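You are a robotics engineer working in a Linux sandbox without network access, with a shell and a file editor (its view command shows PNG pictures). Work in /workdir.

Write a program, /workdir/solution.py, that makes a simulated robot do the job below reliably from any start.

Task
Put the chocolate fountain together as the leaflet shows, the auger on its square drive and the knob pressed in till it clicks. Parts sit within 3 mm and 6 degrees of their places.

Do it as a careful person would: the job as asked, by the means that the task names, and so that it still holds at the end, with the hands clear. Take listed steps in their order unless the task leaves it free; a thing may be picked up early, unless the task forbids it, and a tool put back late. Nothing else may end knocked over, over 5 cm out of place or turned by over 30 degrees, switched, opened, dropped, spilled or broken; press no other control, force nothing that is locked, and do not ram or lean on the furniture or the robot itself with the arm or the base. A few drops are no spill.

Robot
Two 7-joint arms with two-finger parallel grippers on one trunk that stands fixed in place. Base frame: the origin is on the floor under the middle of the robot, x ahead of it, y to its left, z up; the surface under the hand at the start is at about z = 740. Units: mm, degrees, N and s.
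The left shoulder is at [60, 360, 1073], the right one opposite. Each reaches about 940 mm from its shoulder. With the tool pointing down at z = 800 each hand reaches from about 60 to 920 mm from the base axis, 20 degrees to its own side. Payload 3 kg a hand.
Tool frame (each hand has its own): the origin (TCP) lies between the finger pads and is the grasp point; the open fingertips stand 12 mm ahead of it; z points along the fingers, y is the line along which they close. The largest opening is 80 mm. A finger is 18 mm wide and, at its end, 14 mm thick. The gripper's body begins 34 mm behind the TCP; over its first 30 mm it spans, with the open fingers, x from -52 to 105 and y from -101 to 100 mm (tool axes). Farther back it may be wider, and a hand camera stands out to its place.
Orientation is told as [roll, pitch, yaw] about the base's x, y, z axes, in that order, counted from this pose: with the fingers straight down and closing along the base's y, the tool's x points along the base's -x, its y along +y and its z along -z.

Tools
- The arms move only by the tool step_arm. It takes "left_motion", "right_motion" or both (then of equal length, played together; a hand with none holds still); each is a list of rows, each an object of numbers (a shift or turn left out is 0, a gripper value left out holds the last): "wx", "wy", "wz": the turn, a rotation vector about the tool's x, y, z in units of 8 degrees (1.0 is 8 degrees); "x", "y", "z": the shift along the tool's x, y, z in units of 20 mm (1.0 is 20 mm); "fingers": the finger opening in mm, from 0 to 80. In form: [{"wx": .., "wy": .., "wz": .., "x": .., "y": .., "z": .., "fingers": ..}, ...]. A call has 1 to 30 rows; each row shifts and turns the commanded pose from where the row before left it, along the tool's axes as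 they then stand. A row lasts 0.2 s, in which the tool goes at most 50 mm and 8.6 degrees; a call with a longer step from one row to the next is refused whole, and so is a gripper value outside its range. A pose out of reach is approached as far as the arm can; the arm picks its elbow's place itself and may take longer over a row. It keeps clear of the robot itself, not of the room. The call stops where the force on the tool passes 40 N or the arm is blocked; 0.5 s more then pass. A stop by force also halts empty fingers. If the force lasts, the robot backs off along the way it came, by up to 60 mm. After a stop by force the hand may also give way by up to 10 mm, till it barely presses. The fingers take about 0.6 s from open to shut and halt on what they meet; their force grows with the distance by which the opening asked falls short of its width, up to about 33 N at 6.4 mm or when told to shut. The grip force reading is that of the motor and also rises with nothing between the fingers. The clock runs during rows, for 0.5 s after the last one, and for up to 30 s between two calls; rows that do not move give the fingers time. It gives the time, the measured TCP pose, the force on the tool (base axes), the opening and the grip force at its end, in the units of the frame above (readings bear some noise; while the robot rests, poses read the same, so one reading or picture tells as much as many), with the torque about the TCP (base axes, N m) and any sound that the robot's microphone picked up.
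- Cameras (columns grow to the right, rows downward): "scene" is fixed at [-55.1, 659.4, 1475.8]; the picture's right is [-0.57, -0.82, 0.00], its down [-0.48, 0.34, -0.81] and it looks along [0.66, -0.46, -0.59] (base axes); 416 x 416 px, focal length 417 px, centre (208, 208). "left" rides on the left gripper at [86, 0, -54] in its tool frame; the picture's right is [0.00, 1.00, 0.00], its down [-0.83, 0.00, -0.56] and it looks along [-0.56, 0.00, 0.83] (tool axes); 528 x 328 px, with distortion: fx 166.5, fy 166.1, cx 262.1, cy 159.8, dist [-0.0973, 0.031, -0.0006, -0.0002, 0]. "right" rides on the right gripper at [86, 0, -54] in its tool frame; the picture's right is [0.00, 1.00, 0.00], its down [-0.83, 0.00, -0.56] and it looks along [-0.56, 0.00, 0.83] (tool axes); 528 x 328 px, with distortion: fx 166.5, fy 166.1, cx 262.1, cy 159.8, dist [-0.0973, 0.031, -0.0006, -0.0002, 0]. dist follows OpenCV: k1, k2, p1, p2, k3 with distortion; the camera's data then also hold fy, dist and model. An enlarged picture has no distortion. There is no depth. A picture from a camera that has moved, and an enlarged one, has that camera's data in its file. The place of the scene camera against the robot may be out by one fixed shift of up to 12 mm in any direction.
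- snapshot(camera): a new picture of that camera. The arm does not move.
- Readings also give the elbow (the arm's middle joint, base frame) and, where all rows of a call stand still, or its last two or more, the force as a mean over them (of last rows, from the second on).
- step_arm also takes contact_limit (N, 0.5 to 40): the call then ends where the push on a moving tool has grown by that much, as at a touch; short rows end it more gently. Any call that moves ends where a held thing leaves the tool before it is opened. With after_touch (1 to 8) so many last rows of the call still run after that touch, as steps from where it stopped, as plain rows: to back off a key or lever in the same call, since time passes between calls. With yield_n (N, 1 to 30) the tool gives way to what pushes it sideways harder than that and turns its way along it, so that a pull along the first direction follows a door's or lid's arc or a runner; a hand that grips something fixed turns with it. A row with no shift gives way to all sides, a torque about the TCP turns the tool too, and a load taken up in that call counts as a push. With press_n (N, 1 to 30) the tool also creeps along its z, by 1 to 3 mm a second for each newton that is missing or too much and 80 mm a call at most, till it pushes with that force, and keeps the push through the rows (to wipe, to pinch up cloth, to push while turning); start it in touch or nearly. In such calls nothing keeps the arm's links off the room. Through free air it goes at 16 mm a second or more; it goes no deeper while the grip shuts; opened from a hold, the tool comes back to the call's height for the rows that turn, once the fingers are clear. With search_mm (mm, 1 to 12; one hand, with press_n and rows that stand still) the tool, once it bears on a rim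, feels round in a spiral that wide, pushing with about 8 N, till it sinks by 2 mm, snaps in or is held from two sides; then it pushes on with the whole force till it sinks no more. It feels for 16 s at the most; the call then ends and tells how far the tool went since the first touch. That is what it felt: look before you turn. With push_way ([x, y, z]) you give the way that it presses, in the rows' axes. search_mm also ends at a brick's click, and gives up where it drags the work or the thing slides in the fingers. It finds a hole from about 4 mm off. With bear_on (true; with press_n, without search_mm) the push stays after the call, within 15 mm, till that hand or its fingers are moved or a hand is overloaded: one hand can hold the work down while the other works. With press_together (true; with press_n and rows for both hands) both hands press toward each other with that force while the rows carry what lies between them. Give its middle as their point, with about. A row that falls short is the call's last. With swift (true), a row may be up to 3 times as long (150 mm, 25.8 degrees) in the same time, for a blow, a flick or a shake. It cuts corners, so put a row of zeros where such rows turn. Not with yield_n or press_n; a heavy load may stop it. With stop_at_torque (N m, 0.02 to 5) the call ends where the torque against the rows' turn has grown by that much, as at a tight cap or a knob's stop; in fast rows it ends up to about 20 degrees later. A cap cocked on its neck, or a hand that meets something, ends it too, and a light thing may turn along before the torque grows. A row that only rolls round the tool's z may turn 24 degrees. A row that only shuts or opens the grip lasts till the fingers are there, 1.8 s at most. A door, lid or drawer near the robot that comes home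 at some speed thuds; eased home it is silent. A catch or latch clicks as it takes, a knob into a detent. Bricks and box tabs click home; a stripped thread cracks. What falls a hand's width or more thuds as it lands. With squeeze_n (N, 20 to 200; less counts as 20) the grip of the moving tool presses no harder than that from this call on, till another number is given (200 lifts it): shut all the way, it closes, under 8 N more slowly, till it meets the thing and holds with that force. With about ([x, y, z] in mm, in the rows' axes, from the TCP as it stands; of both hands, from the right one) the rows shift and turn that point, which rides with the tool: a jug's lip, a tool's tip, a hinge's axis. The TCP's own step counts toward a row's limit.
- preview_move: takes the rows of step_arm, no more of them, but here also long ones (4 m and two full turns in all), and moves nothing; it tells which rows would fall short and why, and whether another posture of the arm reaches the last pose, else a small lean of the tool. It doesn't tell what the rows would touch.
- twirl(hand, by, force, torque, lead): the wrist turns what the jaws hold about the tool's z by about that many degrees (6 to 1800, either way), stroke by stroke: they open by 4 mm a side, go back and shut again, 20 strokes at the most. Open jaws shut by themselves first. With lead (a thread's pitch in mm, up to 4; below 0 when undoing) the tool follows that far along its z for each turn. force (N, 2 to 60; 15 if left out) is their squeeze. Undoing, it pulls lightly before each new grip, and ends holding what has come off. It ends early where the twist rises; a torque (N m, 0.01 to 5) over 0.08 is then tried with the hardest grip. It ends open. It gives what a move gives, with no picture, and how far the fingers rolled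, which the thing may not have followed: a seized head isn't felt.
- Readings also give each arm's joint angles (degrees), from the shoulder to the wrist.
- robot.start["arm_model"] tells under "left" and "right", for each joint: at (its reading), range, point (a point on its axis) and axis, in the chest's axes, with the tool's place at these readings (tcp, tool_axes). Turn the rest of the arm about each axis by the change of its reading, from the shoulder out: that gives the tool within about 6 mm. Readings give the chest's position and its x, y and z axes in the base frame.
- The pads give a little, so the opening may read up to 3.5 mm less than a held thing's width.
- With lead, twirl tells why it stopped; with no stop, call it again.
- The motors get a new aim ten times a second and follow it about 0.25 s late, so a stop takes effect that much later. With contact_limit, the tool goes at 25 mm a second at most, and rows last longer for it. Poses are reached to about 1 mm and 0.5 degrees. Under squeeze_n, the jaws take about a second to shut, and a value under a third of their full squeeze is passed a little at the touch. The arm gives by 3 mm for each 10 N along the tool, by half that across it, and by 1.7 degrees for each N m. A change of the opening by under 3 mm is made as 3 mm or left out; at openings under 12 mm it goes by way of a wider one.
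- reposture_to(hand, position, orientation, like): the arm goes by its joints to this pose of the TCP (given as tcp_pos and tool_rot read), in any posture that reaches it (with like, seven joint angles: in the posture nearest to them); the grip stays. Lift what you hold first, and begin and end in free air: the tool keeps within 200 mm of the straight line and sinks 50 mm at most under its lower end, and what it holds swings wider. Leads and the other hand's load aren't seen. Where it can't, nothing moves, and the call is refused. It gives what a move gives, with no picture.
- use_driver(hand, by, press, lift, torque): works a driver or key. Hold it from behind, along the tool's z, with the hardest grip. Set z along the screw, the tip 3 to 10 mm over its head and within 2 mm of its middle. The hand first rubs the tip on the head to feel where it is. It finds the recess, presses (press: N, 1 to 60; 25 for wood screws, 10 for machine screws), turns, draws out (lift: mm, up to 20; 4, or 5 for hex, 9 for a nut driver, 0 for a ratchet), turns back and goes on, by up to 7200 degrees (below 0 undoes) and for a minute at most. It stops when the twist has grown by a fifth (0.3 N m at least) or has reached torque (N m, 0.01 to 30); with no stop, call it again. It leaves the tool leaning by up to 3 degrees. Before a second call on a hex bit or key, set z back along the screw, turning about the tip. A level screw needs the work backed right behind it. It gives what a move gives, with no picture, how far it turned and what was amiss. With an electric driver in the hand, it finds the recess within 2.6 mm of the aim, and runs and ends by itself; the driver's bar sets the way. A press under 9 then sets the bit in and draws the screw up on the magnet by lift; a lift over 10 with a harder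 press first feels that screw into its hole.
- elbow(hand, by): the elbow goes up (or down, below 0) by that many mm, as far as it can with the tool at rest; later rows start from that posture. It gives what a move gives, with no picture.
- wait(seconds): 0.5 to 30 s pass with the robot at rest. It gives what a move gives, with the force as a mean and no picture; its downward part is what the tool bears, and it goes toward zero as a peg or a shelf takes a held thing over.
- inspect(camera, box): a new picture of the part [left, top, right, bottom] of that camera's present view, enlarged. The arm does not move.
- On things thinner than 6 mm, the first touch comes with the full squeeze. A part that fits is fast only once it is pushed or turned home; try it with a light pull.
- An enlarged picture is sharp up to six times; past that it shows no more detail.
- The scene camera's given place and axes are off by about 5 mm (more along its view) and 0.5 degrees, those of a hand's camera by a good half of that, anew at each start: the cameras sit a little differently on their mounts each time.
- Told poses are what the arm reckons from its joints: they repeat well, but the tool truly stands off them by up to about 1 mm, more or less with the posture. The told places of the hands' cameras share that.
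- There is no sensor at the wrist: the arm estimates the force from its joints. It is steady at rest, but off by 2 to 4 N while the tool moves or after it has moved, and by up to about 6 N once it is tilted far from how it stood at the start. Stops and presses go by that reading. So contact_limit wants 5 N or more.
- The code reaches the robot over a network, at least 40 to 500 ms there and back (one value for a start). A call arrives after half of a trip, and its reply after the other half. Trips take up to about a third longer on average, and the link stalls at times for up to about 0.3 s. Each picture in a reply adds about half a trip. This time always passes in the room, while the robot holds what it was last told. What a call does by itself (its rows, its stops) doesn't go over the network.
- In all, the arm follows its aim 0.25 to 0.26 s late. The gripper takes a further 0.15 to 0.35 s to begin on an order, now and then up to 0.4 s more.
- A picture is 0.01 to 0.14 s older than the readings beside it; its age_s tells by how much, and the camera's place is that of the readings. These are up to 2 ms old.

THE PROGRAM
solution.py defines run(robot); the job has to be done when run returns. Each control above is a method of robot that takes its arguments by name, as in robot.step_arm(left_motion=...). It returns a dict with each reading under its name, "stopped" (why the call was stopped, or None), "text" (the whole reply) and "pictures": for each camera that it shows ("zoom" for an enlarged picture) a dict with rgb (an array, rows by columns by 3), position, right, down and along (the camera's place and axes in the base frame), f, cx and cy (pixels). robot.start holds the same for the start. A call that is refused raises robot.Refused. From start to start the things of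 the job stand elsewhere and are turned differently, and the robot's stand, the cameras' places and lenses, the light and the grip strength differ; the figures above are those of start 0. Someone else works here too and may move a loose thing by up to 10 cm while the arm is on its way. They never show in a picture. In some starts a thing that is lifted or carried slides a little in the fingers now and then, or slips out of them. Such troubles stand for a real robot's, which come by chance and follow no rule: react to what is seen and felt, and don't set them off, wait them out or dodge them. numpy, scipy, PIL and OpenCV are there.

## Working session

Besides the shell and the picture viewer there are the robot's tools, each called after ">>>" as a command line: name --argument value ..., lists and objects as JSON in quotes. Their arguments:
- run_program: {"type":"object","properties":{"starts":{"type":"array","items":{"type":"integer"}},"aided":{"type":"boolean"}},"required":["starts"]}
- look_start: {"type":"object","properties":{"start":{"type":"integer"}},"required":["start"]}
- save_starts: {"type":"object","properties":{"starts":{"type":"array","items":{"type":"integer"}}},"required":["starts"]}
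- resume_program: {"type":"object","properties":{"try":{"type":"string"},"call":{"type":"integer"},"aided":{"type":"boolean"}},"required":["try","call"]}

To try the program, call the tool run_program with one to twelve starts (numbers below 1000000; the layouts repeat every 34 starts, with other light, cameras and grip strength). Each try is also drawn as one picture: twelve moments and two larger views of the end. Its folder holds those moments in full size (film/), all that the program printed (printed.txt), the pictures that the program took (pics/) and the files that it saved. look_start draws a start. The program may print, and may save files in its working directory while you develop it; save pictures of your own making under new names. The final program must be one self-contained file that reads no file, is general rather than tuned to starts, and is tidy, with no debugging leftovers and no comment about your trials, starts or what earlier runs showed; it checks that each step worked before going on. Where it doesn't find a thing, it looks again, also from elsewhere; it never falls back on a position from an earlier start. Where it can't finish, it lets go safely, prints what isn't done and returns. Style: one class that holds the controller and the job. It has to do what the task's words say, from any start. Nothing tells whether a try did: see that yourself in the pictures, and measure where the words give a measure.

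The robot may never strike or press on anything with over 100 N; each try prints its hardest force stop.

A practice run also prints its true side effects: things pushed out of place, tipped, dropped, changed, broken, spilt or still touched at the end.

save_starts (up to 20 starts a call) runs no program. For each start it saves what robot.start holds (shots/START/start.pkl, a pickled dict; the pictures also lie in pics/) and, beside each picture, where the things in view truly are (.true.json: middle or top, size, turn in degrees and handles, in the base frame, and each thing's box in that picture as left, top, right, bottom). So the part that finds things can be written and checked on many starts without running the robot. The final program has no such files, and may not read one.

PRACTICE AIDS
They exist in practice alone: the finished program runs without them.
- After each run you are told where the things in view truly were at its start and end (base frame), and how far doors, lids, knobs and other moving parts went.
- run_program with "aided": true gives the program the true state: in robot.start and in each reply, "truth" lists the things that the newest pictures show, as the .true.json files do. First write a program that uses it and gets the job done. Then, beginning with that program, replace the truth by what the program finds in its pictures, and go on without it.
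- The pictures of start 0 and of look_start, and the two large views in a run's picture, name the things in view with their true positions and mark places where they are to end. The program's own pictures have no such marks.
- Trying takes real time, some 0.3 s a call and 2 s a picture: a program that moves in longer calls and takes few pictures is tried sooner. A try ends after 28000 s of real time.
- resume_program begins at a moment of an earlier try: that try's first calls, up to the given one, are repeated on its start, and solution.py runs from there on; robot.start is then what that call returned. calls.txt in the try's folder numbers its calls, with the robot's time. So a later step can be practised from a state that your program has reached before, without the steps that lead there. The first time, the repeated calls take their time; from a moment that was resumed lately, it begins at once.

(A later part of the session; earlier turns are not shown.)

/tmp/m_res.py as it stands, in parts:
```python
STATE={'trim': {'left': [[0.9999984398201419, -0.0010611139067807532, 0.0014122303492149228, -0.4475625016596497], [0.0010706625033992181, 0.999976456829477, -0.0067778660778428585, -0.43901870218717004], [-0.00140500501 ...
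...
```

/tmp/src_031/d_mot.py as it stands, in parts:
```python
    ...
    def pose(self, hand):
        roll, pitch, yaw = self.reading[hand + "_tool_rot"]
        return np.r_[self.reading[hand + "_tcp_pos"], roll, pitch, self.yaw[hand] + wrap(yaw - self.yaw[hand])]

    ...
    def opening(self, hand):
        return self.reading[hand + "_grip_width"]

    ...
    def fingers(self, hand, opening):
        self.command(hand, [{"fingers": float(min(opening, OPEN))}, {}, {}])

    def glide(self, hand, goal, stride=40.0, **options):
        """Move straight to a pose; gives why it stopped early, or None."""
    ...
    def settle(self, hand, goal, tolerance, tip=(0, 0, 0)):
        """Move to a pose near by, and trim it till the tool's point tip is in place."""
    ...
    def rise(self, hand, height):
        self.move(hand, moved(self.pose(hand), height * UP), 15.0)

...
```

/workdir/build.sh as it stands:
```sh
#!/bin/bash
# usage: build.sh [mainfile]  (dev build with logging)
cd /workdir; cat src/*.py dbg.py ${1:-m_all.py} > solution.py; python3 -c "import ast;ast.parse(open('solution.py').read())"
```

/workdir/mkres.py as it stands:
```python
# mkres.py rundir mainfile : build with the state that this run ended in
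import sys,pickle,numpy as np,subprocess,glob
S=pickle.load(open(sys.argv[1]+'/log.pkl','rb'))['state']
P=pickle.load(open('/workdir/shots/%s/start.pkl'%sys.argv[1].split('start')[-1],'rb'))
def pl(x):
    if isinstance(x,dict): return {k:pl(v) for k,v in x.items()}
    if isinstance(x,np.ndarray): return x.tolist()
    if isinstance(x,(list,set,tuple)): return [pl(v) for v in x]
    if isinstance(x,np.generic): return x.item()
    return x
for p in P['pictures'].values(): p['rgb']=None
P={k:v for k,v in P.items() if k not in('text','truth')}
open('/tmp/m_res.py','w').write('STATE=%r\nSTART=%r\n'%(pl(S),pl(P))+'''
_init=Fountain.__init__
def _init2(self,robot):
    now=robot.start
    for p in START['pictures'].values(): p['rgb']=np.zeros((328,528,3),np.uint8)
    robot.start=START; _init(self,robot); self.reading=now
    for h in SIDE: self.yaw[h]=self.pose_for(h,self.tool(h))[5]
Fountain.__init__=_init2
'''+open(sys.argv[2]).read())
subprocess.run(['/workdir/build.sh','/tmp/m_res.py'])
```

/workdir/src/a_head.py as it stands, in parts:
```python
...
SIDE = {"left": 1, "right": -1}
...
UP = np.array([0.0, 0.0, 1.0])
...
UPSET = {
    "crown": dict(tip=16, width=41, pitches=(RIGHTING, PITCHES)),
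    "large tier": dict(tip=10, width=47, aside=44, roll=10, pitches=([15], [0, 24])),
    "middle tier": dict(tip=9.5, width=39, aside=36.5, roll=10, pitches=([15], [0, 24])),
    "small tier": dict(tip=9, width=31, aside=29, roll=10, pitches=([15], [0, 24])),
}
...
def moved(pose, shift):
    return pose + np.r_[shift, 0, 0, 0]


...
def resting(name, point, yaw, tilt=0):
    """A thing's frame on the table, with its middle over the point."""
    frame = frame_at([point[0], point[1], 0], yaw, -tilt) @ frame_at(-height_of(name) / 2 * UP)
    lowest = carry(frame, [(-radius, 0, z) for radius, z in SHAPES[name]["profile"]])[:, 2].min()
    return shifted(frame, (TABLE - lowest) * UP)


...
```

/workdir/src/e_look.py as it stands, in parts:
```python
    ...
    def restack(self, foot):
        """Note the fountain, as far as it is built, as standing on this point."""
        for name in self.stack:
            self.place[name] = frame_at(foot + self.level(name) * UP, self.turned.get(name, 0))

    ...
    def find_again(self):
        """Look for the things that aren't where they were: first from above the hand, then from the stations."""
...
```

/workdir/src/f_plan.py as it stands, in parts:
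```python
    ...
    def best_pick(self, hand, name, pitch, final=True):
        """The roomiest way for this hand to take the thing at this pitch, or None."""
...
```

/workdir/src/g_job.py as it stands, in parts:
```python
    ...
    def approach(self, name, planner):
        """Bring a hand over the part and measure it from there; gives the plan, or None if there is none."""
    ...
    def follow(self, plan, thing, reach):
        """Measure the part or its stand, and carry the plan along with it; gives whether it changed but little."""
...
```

```bash
cd /workdir && cat dbg.py && cat lg.sh && cat pic.py && ./lg.sh 033_start115 | head -60
```

```text
import pickle as _pk, time as _tm, json as _js, traceback as _tb
np.set_printoptions(suppress=True, linewidth=200, precision=1)
_TAKEN = set(); _LOG = []; _TRUTH = {}; _LINES = []
_NM = {'fountain base':'base','fountain basin':'basin','fountain column':'column','large fountain tier':'large tier','middle fountain tier':'middle tier','small fountain tier':'small tier','fountain crown':'crown','crown knob':'knob','chocolate drops tub':'tub'}
def _say(*a):
    _LINES.append(' '.join(str(x) for x in a))
    with open('log.txt', 'a') as f: f.write(_LINES[-1] + '\n')
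_SLIP = {}
def _fake(s, kw):
    c = _SLIP.get('ctl'); h = 'left' if 'left_motion' in kw else 'right'
    if not c or h not in c.held or 'contact_limit' in kw: return False
    n, g = c.load(h); T = c.tool(h); rows = kw[h + '_motion']
    if n not in _SLIP or 'again' in _SLIP and lean(c.held[h]['rest']) > 20: return False
    for i, r in enumerate(rows):
        D = frame_at([20 * r.get(a, 0) for a in 'xyz']); D[:3, :3] = Rotation.from_rotvec([8 * r.get('w' + a, 0) for a in 'xyz'], degrees=True).as_matrix(); T = T @ D
        m = middle_of(n, T @ g); d = np.linalg.norm((m - c.place['base'][:3, 3])[:2]); up = m[2] - middle_of(n, c.held[h]['rest'])[2]
        kind, v = _SLIP[n]
        if (d < v if kind == 'near' else up > v):
            r['fingers'] = min(80.0, c.held[h]['width'] + 14); kw[h + '_motion'] = rows[:i + 3]; del _SLIP[n]
            if _SLIP.get('again'): _SLIP[n] = _SLIP['again'].pop()
            _say(f'EMU {n} {kind} d{d:.0f} up{up:.0f}'); print(f'EMU {n} d{d:.0f} up{up:.0f}'); return True
    return False
def _elb(h, rep):
    c = _SLIP['c']; p = np.r_[rep[h+'_tcp_pos'], rep[h+'_tool_rot']]
    return np.round(rep[h+'_elbow'] - c.posture(h, p)[0][0, 0]).astype(int)
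class _Spy:
    def __init__(s, r): s.r = r; s.start = r.start; s.Refused = r.Refused; s.n = 0; s.see(r.start); s.clock = 0
    def see(s, rep):
        for t in rep.get('truth') or []:
            n = _NM.get(t['name'], t['name']); o = _TRUTH.get(n); _TRUTH[n] = t
            if o and n not in _TAKEN and np.linalg.norm(np.subtract(o['centre'], t['centre'])) > 3:
                _say('MOVED', n, o['centre'], '->', t['centre'], 'last seen at call', o.get('n'), 'now', s.n); print('MOVED', n, 'call', s.n)
            t['n'] = s.n
    def __getattr__(s, k):
        def call(**kw):
            s.n += 1; fake = k == 'step_arm' and _fake(s, kw)
            rep = getattr(s.r, k)(**kw)
            if fake: rep['stopped'] = 'emulated: the held thing left the tool'
            s.see(rep); s.clock = rep.get('clock', s.clock)
            if k in ('elbow', 'reposture_to'):
                h = kw['hand']; _say(f"   #{s.n} t{s.clock:.0f} {h[0]} n0", np.array(rep[h+'_tcp_pos']), np.array(rep[h+'_tool_rot']), k.upper(), 'J', np.round(rep[h+'_joint angles']).astype(int), 'dE', _elb(h, rep), rep['stopped'] or '', *[l for l in rep['text'].split('\n') if 'leant' in l])
            if k == 'step_arm':
                h = 'left' if 'left_motion' in kw else 'right'
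                o = {a: b for a, b in kw.items() if 'motion' not in a}
                with open('replies.txt','a') as f: f.write(f'#{s.n} ' + str([x for x in rep if 'left' not in x and 'right' not in x]) + ' '.join(l for l in rep['text'].split('\n') if not l.startswith(('left_','right_','chest'))) [:600] + '\n')
                snd = [l for l in rep['text'].split('\n') if any(w in l.lower() for w in ('sound', 'click', 'thud', 'hear', 'felt', 'search', 'sank', 'leant', 'out of reach'))]
                _say(f"   #{s.n} t{s.clock:.0f} {h[0]} n{len(kw[h+'_motion'])}", np.array(rep[h+'_tcp_pos']), np.array(rep[h+'_tool_rot']), 'F', np.array(rep[h+'_ft_force']), 'w', rep[h+'_grip_width'], 'J', np.round(rep[h+'_joint angles']).astype(int), 'dE', _elb(h, rep), o or '', ('STOP ' + rep['stopped'][:18] + rep['stopped'][30:75]) if rep['stopped'] else '', *snd)
            return rep
        return call
def _wrap(name):
    f = getattr(Fountain, name)
    def g(self, *a, **k):
        _say('>>', name, *[x for x in a if isinstance(x, str)])
        try: return f(self, *a, **k)
        except RuntimeError as e:
            if not getattr(e, 'said', 0): _say('!!', name, e); e.said = 1
            raise
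    setattr(Fountain, name, g)
for _n in ('survey', 'calibrate', 'pick', 'put', 'set_down', 'press_knob', 'recover', 'check', 'park', 'fit'):
    if hasattr(Fountain, _n): _wrap(_n)
_seek = Fountain.seek
def _seek2(self, name, v, frames, reach, freedom, **k):
    t = _tm.process_time()
    F, q = _seek(self, name, v, frames, reach, freedom, **k)
    tr = _TRUTH.get(name); ex = ''
    m = middle_of(name, F) if name in SHAPES else F[:3, 3]
    if tr: ex = f"truth d{m - np.array(tr['centre'])} yaw {tr.get('yaw')} tilt {tr.get('tilt')}"
    _say(f"  #{self.robot.n} seek {name} {v['hand'][0]} q{q:.2f}", F[:3, 3], f"lean {lean(F):.1f} yaw {heading(-F[:3,2]) if lean(F)>45 else heading(F[:3,0]):.1f} d", F[:3, 3] - frames[len(frames)//2][:3, 3], ex, f"{_tm.process_time()-t:.1f}s")
    _LOG.append(dict(n=self.robot.n, name=name, view={a: b for a, b in v.items() if a not in ('rgb', 'tone', 'slope')}, frames=frames, reach=reach, freedom=freedom, k=k, F=F, q=q, place=dict(self.place), held={a: dict(b) for a, b in self.held.items()}, truth=tr))
    return F, q
Fountain.seek = _seek2
_lower = Fountain.lower
def _lower2(self, hand, slide):
    ok = _lower(self, hand, slide); _say('LOW', self.held[hand]['name'], 'slide %.0f height %.1f' % (slide, self.height(hand)), ok); return ok
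Fountain.lower = _lower2
_pick = Fountain.pick
def _pick2(self, p):
    _say('PLAN', p['name'], p['hand'], p['pose'], 'merit %.0f gap %.0f' % (p['merit'], self.room(p['hand'], p['pose'], p['opening'], skip=[p['name']], floor=20)[0]), p['width'])
    _TAKEN.add(p['name']); return _pick(self, p)
Fountain.pick = _pick2
def _dump(c):
    _pk.dump(dict(log=_LOG, state={k: v for k, v in c.__dict__.items() if k in ('trim', 'place', 'stack', 'calibrated', 'turned', 'held', 'lost')}, truth=_TRUTH), open('log.pkl', 'wb'))
def run(robot):
    c = _SLIP['c'] = Fountain(_Spy(robot))
    try: _main(c)
    except Exception:
        _say(_tb.format_exc()); print(_tb.format_exc()[-130:])
    finally: _dump(c)
    print('clock', round(c.robot.clock), 'calls', c.robot.n, 'cpu', round(_tm.process_time()), 'stack', len(c.stack), 'click', c.clicked)
#!/bin/bash
# lg.sh run [from-pattern] : log from pattern on
awk -v p="${2:-PLAN}" '$0~p{f=1} f' /workdir/runs/$1/log.txt | grep -vE '^(  File|    [a-z~ ^]|Traceback|>> park)' | cut -c1-200
# pic.py rundir cols scale call#... : the pictures taken at these calls
import sys,glob,cv2,numpy as np,re
d=sys.argv[1]; cols=int(sys.argv[2]); sc=float(sys.argv[3])
calls=[l.split() for l in open(d+'/calls.txt')]
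takes=[int(c[0]) for c in calls if c[-1] in('inspect','snapshot')]
files=[f for f in sorted(glob.glob(d+'/pics/*.png'),key=lambda f:int(re.search(r'(\d+)_',f.split('/')[-1])[1])) if not f.split('/')[-1].startswith('000')]
print(len(takes),len(files))
ims=[]
for n in map(int,sys.argv[4:]):
    im=cv2.imread(files[takes.index(n)]); im=np.clip(im*max(1,100/im.mean()),0,255).astype(np.uint8)[::-1,::-1]
    im=cv2.resize(im,(int(528*sc),int(328*sc))); cv2.putText(im,f'#{n}',(3,14),0,.5,(0,255,255)); ims.append(im)
while len(ims)%cols: ims.append(ims[0]*0)
cv2.imwrite('/tmp/m.png',np.vstack([np.hstack(ims[i:i+cols]) for i in range(0,len(ims),cols)]))
PLAN small tier right [ 588.3 -274.8  762.8   10.    15.    15. ] merit 13 gap 24 31
>> pick
   #8 t348 r n3 [ 588.9 -275.2  828.3] [ 9.8 15.3 15.1] F [-0.1  0.  -0.1] w 48.7 J [-10  29  17 117  -1  52  -7] dE [  5 -40  -2]  
   #9 t349 r n4 [ 587.9 -274.1  793.1] [ 9.9 14.8 15.2] F [-0.6 -0.5 -1.4] w 48.7 J [ -9  33  16 117  -2  48  -6] dE [  4 -43  -3]  
  #10 seek small tier r q0.81 [ 594.1 -302.   773.1] lean 179.9 yaw -179.9 d [0.  0.2 1.1] truth d[-0.8 -0.   1.1] yaw 22.0 tilt 180 0.2s
   #11 t352 r n9 [ 588.6 -275.4  763. ] [10.2 14.9 14.9] F [ 0.8  0.5 -0.5] w 48.7 J [ -8  37  15 116  -2  45  -6] dE [  4 -47  -3] {'contact_limit': 8} 
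   #12 t354 r n3 [ 589.2 -275.3  763.3] [10.  14.7 14.8] F [ 0.1 -0.8  1.1] w 10.9 J [ -8  37  15 116  -2  45  -6] dE [  4 -46  -3]  
   #13 t356 r n3 [ 588.9 -275.   763. ] [10.5 14.8 14.9] F [-0.1  0.6 -1. ] w 49.0 J [ -8  37  16 116  -2  45  -7] dE [  5 -48  -4]  
   #14 t357 r n3 [ 588.6 -274.5  792.3] [10.3 15.1 14.8] F [ 0.3 -0.2 -1. ] w 49.0 J [ -9  33  16 116  -1  48  -7] dE [  4 -44  -3]  
!! pick the fingers missed the small tier
>> fit small tier
   #15 t359 r n6 [ 575.5 -281.6  828.3] [ 9.7 14.9 44.7] F [ 0.   0.1 -1.1] w 49.0 J [ -9  28  18 119 -11  53 -27] dE [  6 -42  -3]  
  #16 seek small tier r q0.90 [ 590.2 -308.5  772.8] lean 179.7 yaw -136.2 d [-4.  -6.5  0.8] truth d[-0.7 -0.5  0.8] yaw 56.0 tilt 180 0.2s
   #17 t361 r n2 [ 571.3 -287.4  827.7] [10.3 14.8 45.3] F [ 0.6  0.7 -0.9] w 49.0 J [-10  27  18 120 -11  53 -28] dE [  6 -41  -3]  
  #18 seek small tier r q0.88 [ 590.3 -308.8  772.7] lean 179.9 yaw -70.7 d [ 0.  -0.3  0.7] truth d[-0.8 -0.7  0.7] yaw 56.0 tilt 180 0.2s
PLAN small tier right [ 571.6 -287.9  762.8   10.    15.    45. ] merit 12 gap 24 31
>> pick
   #19 t362 r n3 [ 571.5 -287.4  827.8] [10.2 14.8 45.3] F [ 0.6  0.6 -0.9] w 49.0 J [-10  27  18 120 -11  53 -28] dE [  6 -41  -3]  
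   #20 t364 r n4 [ 571.3 -288.3  792.2] [10.1 15.3 44.9] F [ 0.6 -0.1 -2.3] w 49.0 J [-10  32  18 119 -14  50 -26] dE [  6 -49  -4]  
  #21 seek small tier r q0.80 [ 590.4 -308.6  772.8] lean 179.9 yaw -107.9 d [0.1 0.1 0.8] truth d[-0.6 -0.6  0.8] yaw 56.0 tilt 180 0.2s
   #22 t367 r n9 [ 571.9 -288.1  763.1] [ 9.9 14.8 44.8] F [-0.6  0.8 -1.1] w 49.0 J [ -9  36  17 118 -15  47 -25] dE [  7 -51  -5] {'contact_limit': 8} 
   #23 t369 r n3 [ 573.2 -287.7  767.5] [ 9.1 14.7 44.9] F [ 0.5 -1.3  6.8] w 10.8 J [ -9  35  17 118 -16  47 -24] dE [  6 -50  -5]  
   #24 t371 r n3 [ 573.4 -287.6  768. ] [ 9.1 14.7 44.9] F [-0.8  0.8 -1.1] w 48.6 J [ -9  35  17 118 -16  47 -24] dE [  6 -50  -5]  
   #25 t373 r n3 [ 572.4 -288.   792.9] [ 9.8 15.  45.1] F [ 0.3  0.6 -1. ] w 48.6 J [-10  32  18 119 -14  50 -26] dE [  7 -48  -4]  
   #26 t374 r n2 [ 572.8 -287.4  797.8] [ 9.1 14.7 44.9] F [ 0.6  0.8 -1.7] w 48.6 J [-10  31  18 119 -14  49 -25] dE [  6 -47  -4]  
!! pick the fingers missed the small tier
```

```bash
cd /workdir && cat > /tmp/m_r.py <<'EOF'

def _main(c):
    c.trim={h:np.array(v) for h,v in STATE['trim'].items()}; c.place={n:np.array(v) for n,v in STATE['place'].items()}
    c.calibrated=set(SIDE); c.turned=STATE['turned']; c.stack=list(STATE['stack']); c.restack(c.place['base'][:3,3])
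    n='small tier'; c.lost={n}; c.fallen={n}; c.place[n]=resting(n,[623,-270],0)
    c.find_again()
    plan=c.approach(n,c.plan_shift); h=plan['hand']
    c.fingers(h,plan['opening']); c.settle(h,moved(plan['pose'],30*UP),1.0); c.follow(plan,n,4)
    c.glide(h,plan['pose'],4.0,contact_limit=8)
    def shot(tag):
        r=c.robot.inspect(camera=h,box=[150,40,380,280]); cv2.imwrite(f'x_{tag}.png',r['pictures']['zoom']['rgb'][::-1,::-1,::-1])
        t=_TRUTH[n]; print(tag,c.opening(h),c.reading[h+'_grip_force'],t['centre'],t.get('tilt'))
    shot('a')
    for i,w in enumerate((36,32,28,24,0)):
        c.fingers(h,w); shot('b%d'%i)
    c.rise(h,50); shot('c')
    r=c.robot.inspect(camera='scene',box=[200,100,400,300]); cv2.imwrite('x_d.png',r['pictures']['zoom']['rgb'][:,:,::-1])
EOF
python3 mkres.py runs/029_start115 /tmp/m_r.py && echo ok
```

```text
ok
```

>>> resume_program --try "029_start115" --call 213 --aided true

```text
start 115: the program ran to its end; ended at 362 s after 23 calls; force stops 0; side effects: cf small is still touched; picture: runs/034_start115/film.png
truly, at the start (base frame, mm): fountain base middle [581.0, -47.0, 778.0], turned 180.0 degrees; fountain basin middle [643.0, 255.0, 757.0], turned -156.0 degrees; auger middle [772.0, 51.0, 837.0], turned -56.0 degrees; fountain column middle [858.0, -73.0, 824.0], turned -58.0 degrees; large fountain tier middle [693.0, -231.0, 756.0], turned 70.0 degrees; middle fountain tier middle [894.0, -441.0, 756.0], turned -44.0 degrees; small fountain tier middle [601.0, -444.0, 756.0], turned 153.0 degrees; fountain crown middle [793.0, 437.0, 753.0], turned 110.0 degrees; crown knob middle [671.0, 81.0, 751.0], turned -53.0 degrees; auger stand middle [772.0, 51.0, 761.0], turned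 -56.0 degrees; knob stand middle [815.0, 295.0, 750.0], turned -90.0 degrees; leaflet middle [996.0, 220.0, 873.0], turned -91.0 degrees
truly, at the end (base frame, mm): fountain base middle [581.0, -47.0, 778.0], turned 180.0 degrees; fountain basin middle [581.0, -47.0, 807.0], turned 174.0 degrees; fountain column middle [582.0, -47.0, 878.0], turned 0.0 degrees; large fountain tier middle [581.0, -46.0, 850.0], turned 93.0 degrees; middle fountain tier middle [581.0, -46.0, 888.0], turned 61.0 degrees; small fountain tier middle [591.0, -288.0, 768.0], turned 23.0 degrees; fountain crown middle [793.0, 437.0, 753.0], turned 110.0 degrees; crown knob middle [671.0, 81.0, 751.0], turned -53.0 degrees; auger stand middle [772.0, 50.0, 761.0], turned -56.0 degrees
a 48.7 0.1 [595.0, -302.0, 756.0] 180
b0 35.8 0.0 [595.0, -302.0, 756.0] 180
MOVED small tier call 15
b1 32.0 1.1 [592.0, -303.0, 756.0] 180
b2 30.6 16.9 [593.0, -303.0, 756.0] 179
b3 29.6 21.9 [593.0, -304.0, 757.0] 177
b4 29.3 37.2 [593.0, -304.0, 757.0] 177
MOVED small tier call 23
he right arm was stopped: stopped in row 3 (right hand): the held thing left the tool; the commanded pose is now the measured one

clock 362 calls 23 cpu 3 stack 6 click False
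```

```bash
cd /workdir/runs/034_start115 && ls && python3 -c "
import cv2,numpy as np,glob
fs=sorted(glob.glob('x_*.png')); ims=[cv2.resize(cv2.imread(f),(400,400)) for f in fs]
for im,f in zip(ims,fs): cv2.putText(im,f,(3,14),0,.5,(0,255,255))
while len(ims)%3: ims.append(ims[0]*0)
cv2.imwrite('/tmp/m.png',np.vstack([np.hstack(ims[i:i+3]) for i in range(0,len(ims),3)]))
"; tail -12 log.txt | cut -c1-200
```

```text
calls.txt
film
film.png
log.pkl
log.txt
pics
printed.txt
replies.txt
solution.py
x_a.png
x_b0.png
x_b1.png
x_b2.png
x_b3.png
x_b4.png
    try: _main(c)
         ~~~~~^^^
  File "solution.py", line 1702, in _main
    c.rise(h,50); shot('c')
    ~~~~~~^^^^^^
  File "solution.py", line 767, in rise
    self.move(hand, moved(self.pose(hand), height * UP), 15.0)
    ~~~~~~~~~^^^^^^^^^^^^^^^^^^^^^^^^^^^^^^^^^^^^^^^^^^^^^^^^^
  File "solution.py", line 750, in move
    raise RuntimeError(f"the {hand} arm was stopped: {stopped}")
RuntimeError: the right arm was stopped: stopped in row 3 (right hand): the held thing left the tool; the commanded pose is now the measured one
```

View /tmp/m.png

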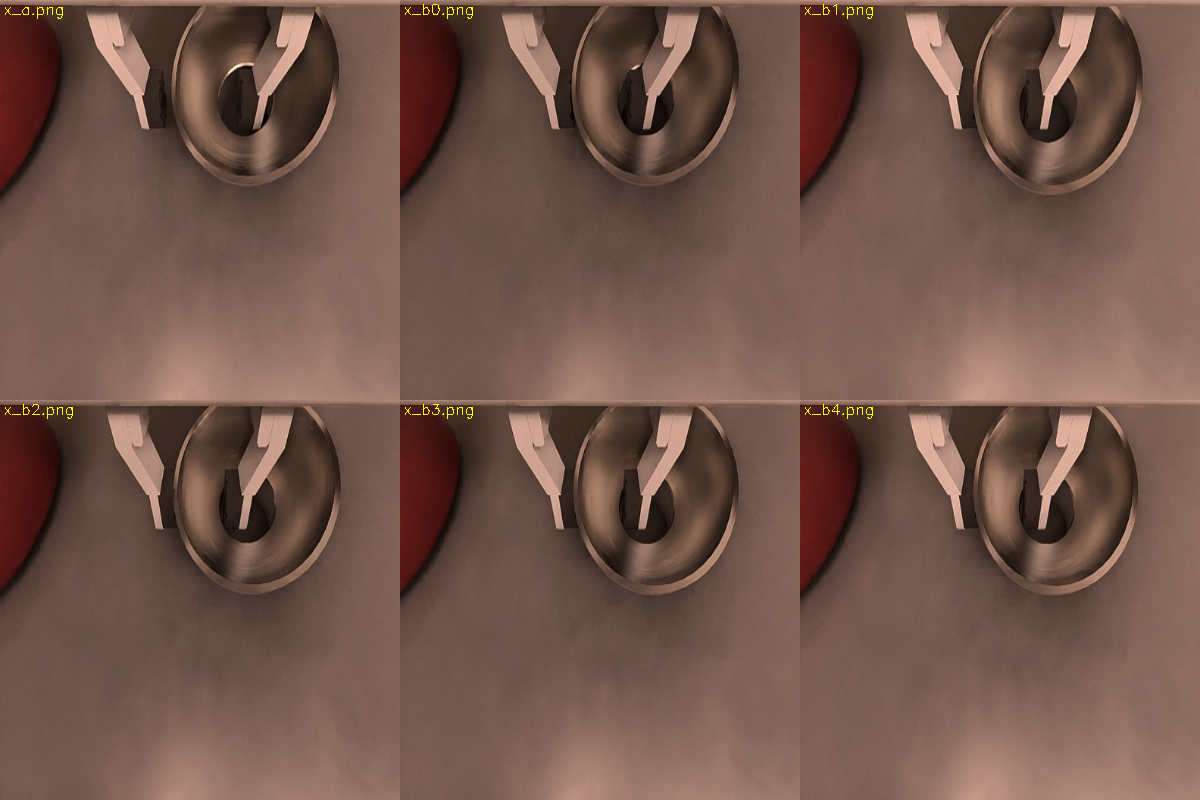

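```bash
cd /workdir/runs/034_start115 && grep -E '^   #' log.txt | tail -8 | cut -c1-220; tail -2 replies.txt | cut -c1-700; ls film pics | head -60
```

```text
   #9 t348 r n4 [ 587.9 -274.9  793.1] [10.1 15.2 15. ] F [ 0.1 -0.7 -1.7] w 48.7 J [ -9  33  16 117  -1  48  -6] dE [  5 -44  -3]  
   #11 t351 r n9 [ 588.7 -274.9  763.1] [10.1 15.2 14.9] F [-0.2 -1.1 -0.1] w 48.7 J [ -8  37  15 116  -2  45  -6] dE [  5 -46  -4] {'contact_limit': 8} 
   #13 t353 r n3 [ 588.6 -274.8  763.1] [10.1 15.2 14.9] F [-0.2 -1.1 -0.2] w 35.8 J [ -8  37  15 116  -2  45  -6] dE [  5 -46  -4]  
   #15 t354 r n3 [ 588.7 -274.8  763.4] [10.1 15.2 14.9] F [ 0.  -0.2  0.8] w 32.0 J [ -8  37  15 116  -2  45  -6] dE [  5 -46  -4]  
   #17 t356 r n3 [ 588.7 -274.5  764.3] [ 9.6 14.9 14.7] F [-1.7  0.5  2.8] w 30.6 J [ -8  36  15 116  -2  45  -6] dE [  5 -45  -3]  
   #19 t359 r n3 [ 589.  -275.2  765.5] [ 9.5 15.2 14.7] F [-0.4 -2.   5.6] w 29.6 J [ -8  36  15 116  -2  45  -6] dE [  5 -45  -3]  
   #21 t360 r n3 [ 589.1 -275.3  765.7] [ 9.4 14.9 14.4] F [-1.1 -1.8  7.6] w 29.3 J [ -8  36  15 116  -2  45  -6] dE [  5 -45  -4]  
   #23 t362 r n5 [ 591.6 -275.   793.4] [ 8.9 14.5 14.4] F [ 1.5 -2.  12.6] w 6.8 J [ -8  33  16 116  -2  47  -5] dE [  5 -43  -4]  STOP stopped in row 3 ( the held thing left the tool; the commanded 
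#21 ['stopped', 'text', 'clock', 'chest position', 'chest axes', 'truth', 'pictures']clock: 360.1 right joints allow a turn about the tool's z of: [160.0, -240.0]
#23 ['stopped', 'text', 'clock', 'chest position', 'chest axes', 'truth', 'pictures']clock: 361.6 right joints allow a turn about the tool's z of: [160.0, -240.0] stopped in row 3 (right hand): the held thing left the tool; the commanded pose is now the measured one
film:
00_337s.png
01_337s.png
02_337s.png
03_356s.png
04_356s.png
05_356s.png
06_356s.png
07_356s.png
08_356s.png
09_362s.png
10_362s.png
11_362s.png

pics:
254_right.json
254_right.png
255_zoom.json
255_zoom.png
256_zoom.json
256_zoom.png
257_zoom.json
257_zoom.png
259_zoom.json
259_zoom.png
262_zoom.json
262_zoom.png
264_zoom.json
264_zoom.png
266_zoom.json
266_zoom.png
268_zoom.json
268_zoom.png
271_zoom.json
271_zoom.png
273_zoom.json
273_zoom.png
275_zoom.json
275_zoom.png
```

View /workdir/runs/034_start115/film.png

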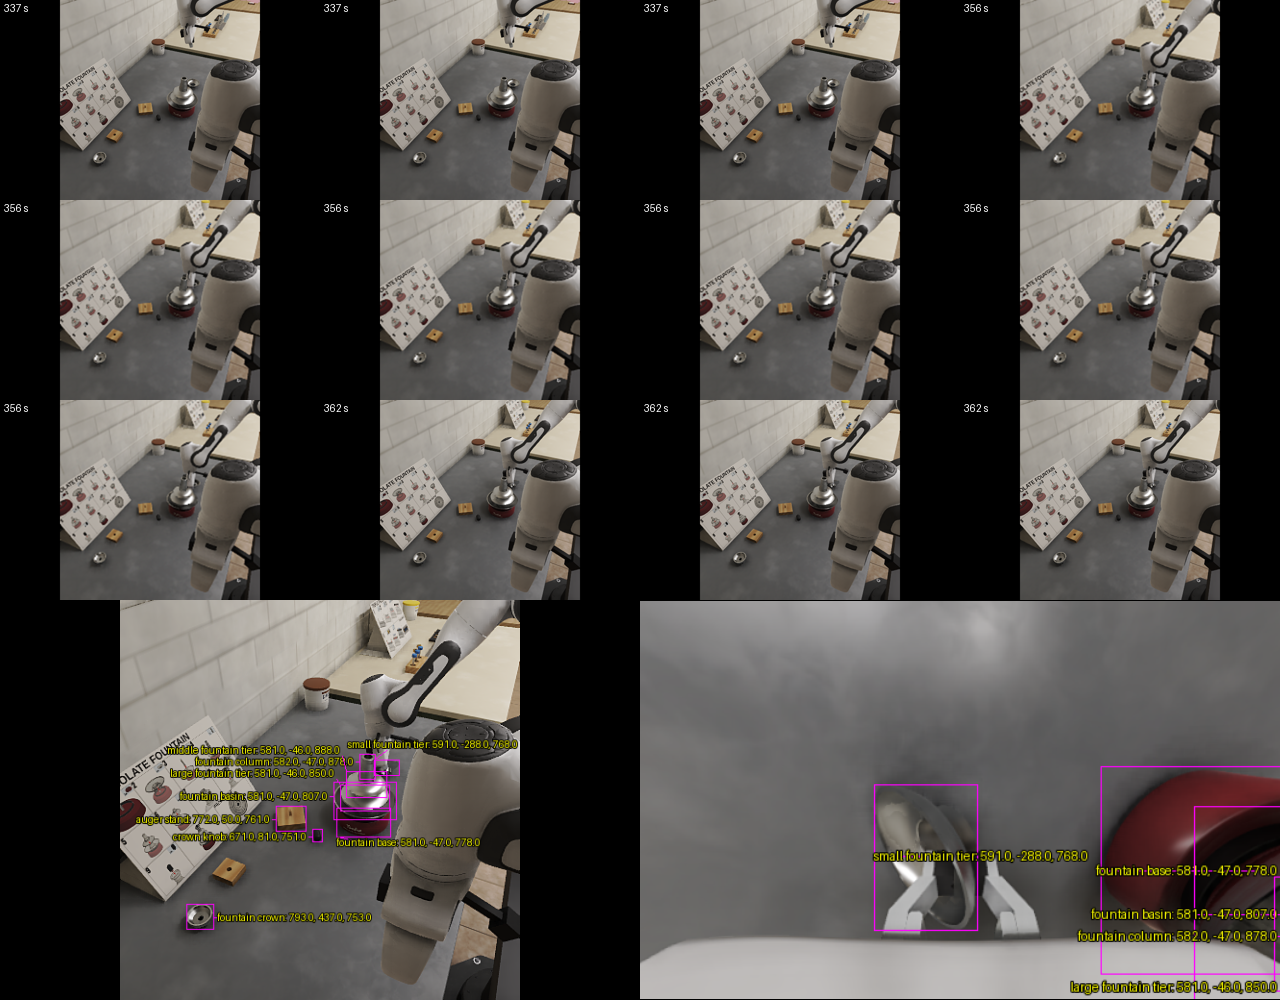

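```bash
cd /workdir && cat > /tmp/m_r.py <<'EOF'

def _main(c):
    c.trim={h:np.array(v) for h,v in STATE['trim'].items()}; c.place={n:np.array(v) for n,v in STATE['place'].items()}
    c.calibrated=set(SIDE); c.turned=STATE['turned']; c.stack=list(STATE['stack']); c.restack(c.place['base'][:3,3])
    n='small tier'; c.lost={n}; c.fallen={n}; c.place[n]=resting(n,[623,-270],0)
    c.find_again()
    UPSET[n]=dict(tip=3,width=31,pitches=([0],))
    plan=c.approach(n,lambda n:c.best_pick('right',n,0)); h=plan['hand']
    c.settle(h,moved(plan['pose'],30*UP),1.0); c.follow(plan,n,4)
    c.fingers(h,0); c.settle(h,moved(plan['pose'],18*UP),0.4)
    def shot(tag):
        r=c.robot.inspect(camera=h,box=[150,80,380,320]); cv2.imwrite(f'x_{tag}.png',r['pictures']['zoom']['rgb'][::-1,::-1,::-1])
        t=_TRUTH[n]; print(tag,c.opening(h),c.reading[h+'_grip_force'],c.pose(h)[:3],t['centre'],t.get('tilt'))
    shot('a')
    print(c.glide(h,plan['pose'],2.0,contact_limit=8))
    shot('b')
    c.fingers(h,20); shot('c')
    print(c.glide(h,moved(c.pose(h),60*UP),8)); shot('d')
    print(c.glide(h,c.pose(h)+[0,0,150,0,-50,0],20)); shot('e')
EOF
python3 mkres.py runs/029_start115 /tmp/m_r.py && cat > xs.py <<'EOF'
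import cv2,numpy as np,glob,sys
fs=sorted(glob.glob(sys.argv[1]+'/x_*.png')); ims=[cv2.resize(cv2.imread(f),(300,300)) for f in fs]
for im,f in zip(ims,fs): cv2.putText(im,f.split('/')[-1],(3,14),0,.5,(0,255,255))
while len(ims)%3: ims.append(ims[0]*0)
cv2.imwrite('/tmp/m.png',np.vstack([np.hstack(ims[i:i+3]) for i in range(0,len(ims),3)]))
EOF
```

```text
(no output)
```

>>> resume_program --try "029_start115" --call 213 --aided true

```text
start 115: the program ran to its end; ended at 370 s after 24 calls; force stops 0; side effects: cf small is still touched; picture: runs/035_start115/film.png
truly, at the start (base frame, mm): fountain base middle [581.0, -47.0, 778.0], turned 180.0 degrees; fountain basin middle [643.0, 255.0, 757.0], turned -156.0 degrees; auger middle [772.0, 51.0, 837.0], turned -56.0 degrees; fountain column middle [858.0, -73.0, 824.0], turned -58.0 degrees; large fountain tier middle [693.0, -231.0, 756.0], turned 70.0 degrees; middle fountain tier middle [894.0, -441.0, 756.0], turned -44.0 degrees; small fountain tier middle [601.0, -444.0, 756.0], turned 153.0 degrees; fountain crown middle [793.0, 437.0, 753.0], turned 110.0 degrees; crown knob middle [671.0, 81.0, 751.0], turned -53.0 degrees; auger stand middle [772.0, 51.0, 761.0], turned -56.0 degrees; knob stand middle [815.0, 295.0, 750.0], turned -90.0 degrees; leaflet middle [996.0, 220.0, 873.0], turned -91.0 degrees
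truly, at the end (base frame, mm): fountain base middle [581.0, -47.0, 778.0], turned 180.0 degrees; fountain basin middle [581.0, -47.0, 807.0], turned 174.0 degrees; fountain column middle [582.0, -47.0, 878.0], turned 0.0 degrees; large fountain tier middle [581.0, -46.0, 850.0], turned 93.0 degrees; middle fountain tier middle [581.0, -46.0, 888.0], turned 61.0 degrees; small fountain tier middle [594.0, -302.0, 965.0], turned 33.0 degrees; fountain crown middle [793.0, 437.0, 753.0], turned 110.0 degrees; crown knob middle [671.0, 81.0, 751.0], turned -53.0 degrees; auger stand middle [772.0, 50.0, 761.0], turned -56.0 degrees
a 0.0 30.7 [ 593.4 -301.8  773.3] [595.0, -302.0, 756.0] 180
None
b 0.0 30.1 [ 594.9 -301.6  754.9] [595.0, -302.0, 756.0] 180
c 4.6 0.2 [ 595.1 -301.7  755. ] [595.0, -302.0, 756.0] 180
MOVED small tier call 21
None
d 4.7 0.1 [ 595.3 -301.5  814.4] [595.0, -302.0, 816.0] 180
MOVED small tier call 23
None
e 4.8 0.1 [ 595.2 -302.1  964.6] [594.0, -302.0, 965.0] 130
clock 370 calls 24 cpu 4 stack 6 click False
```

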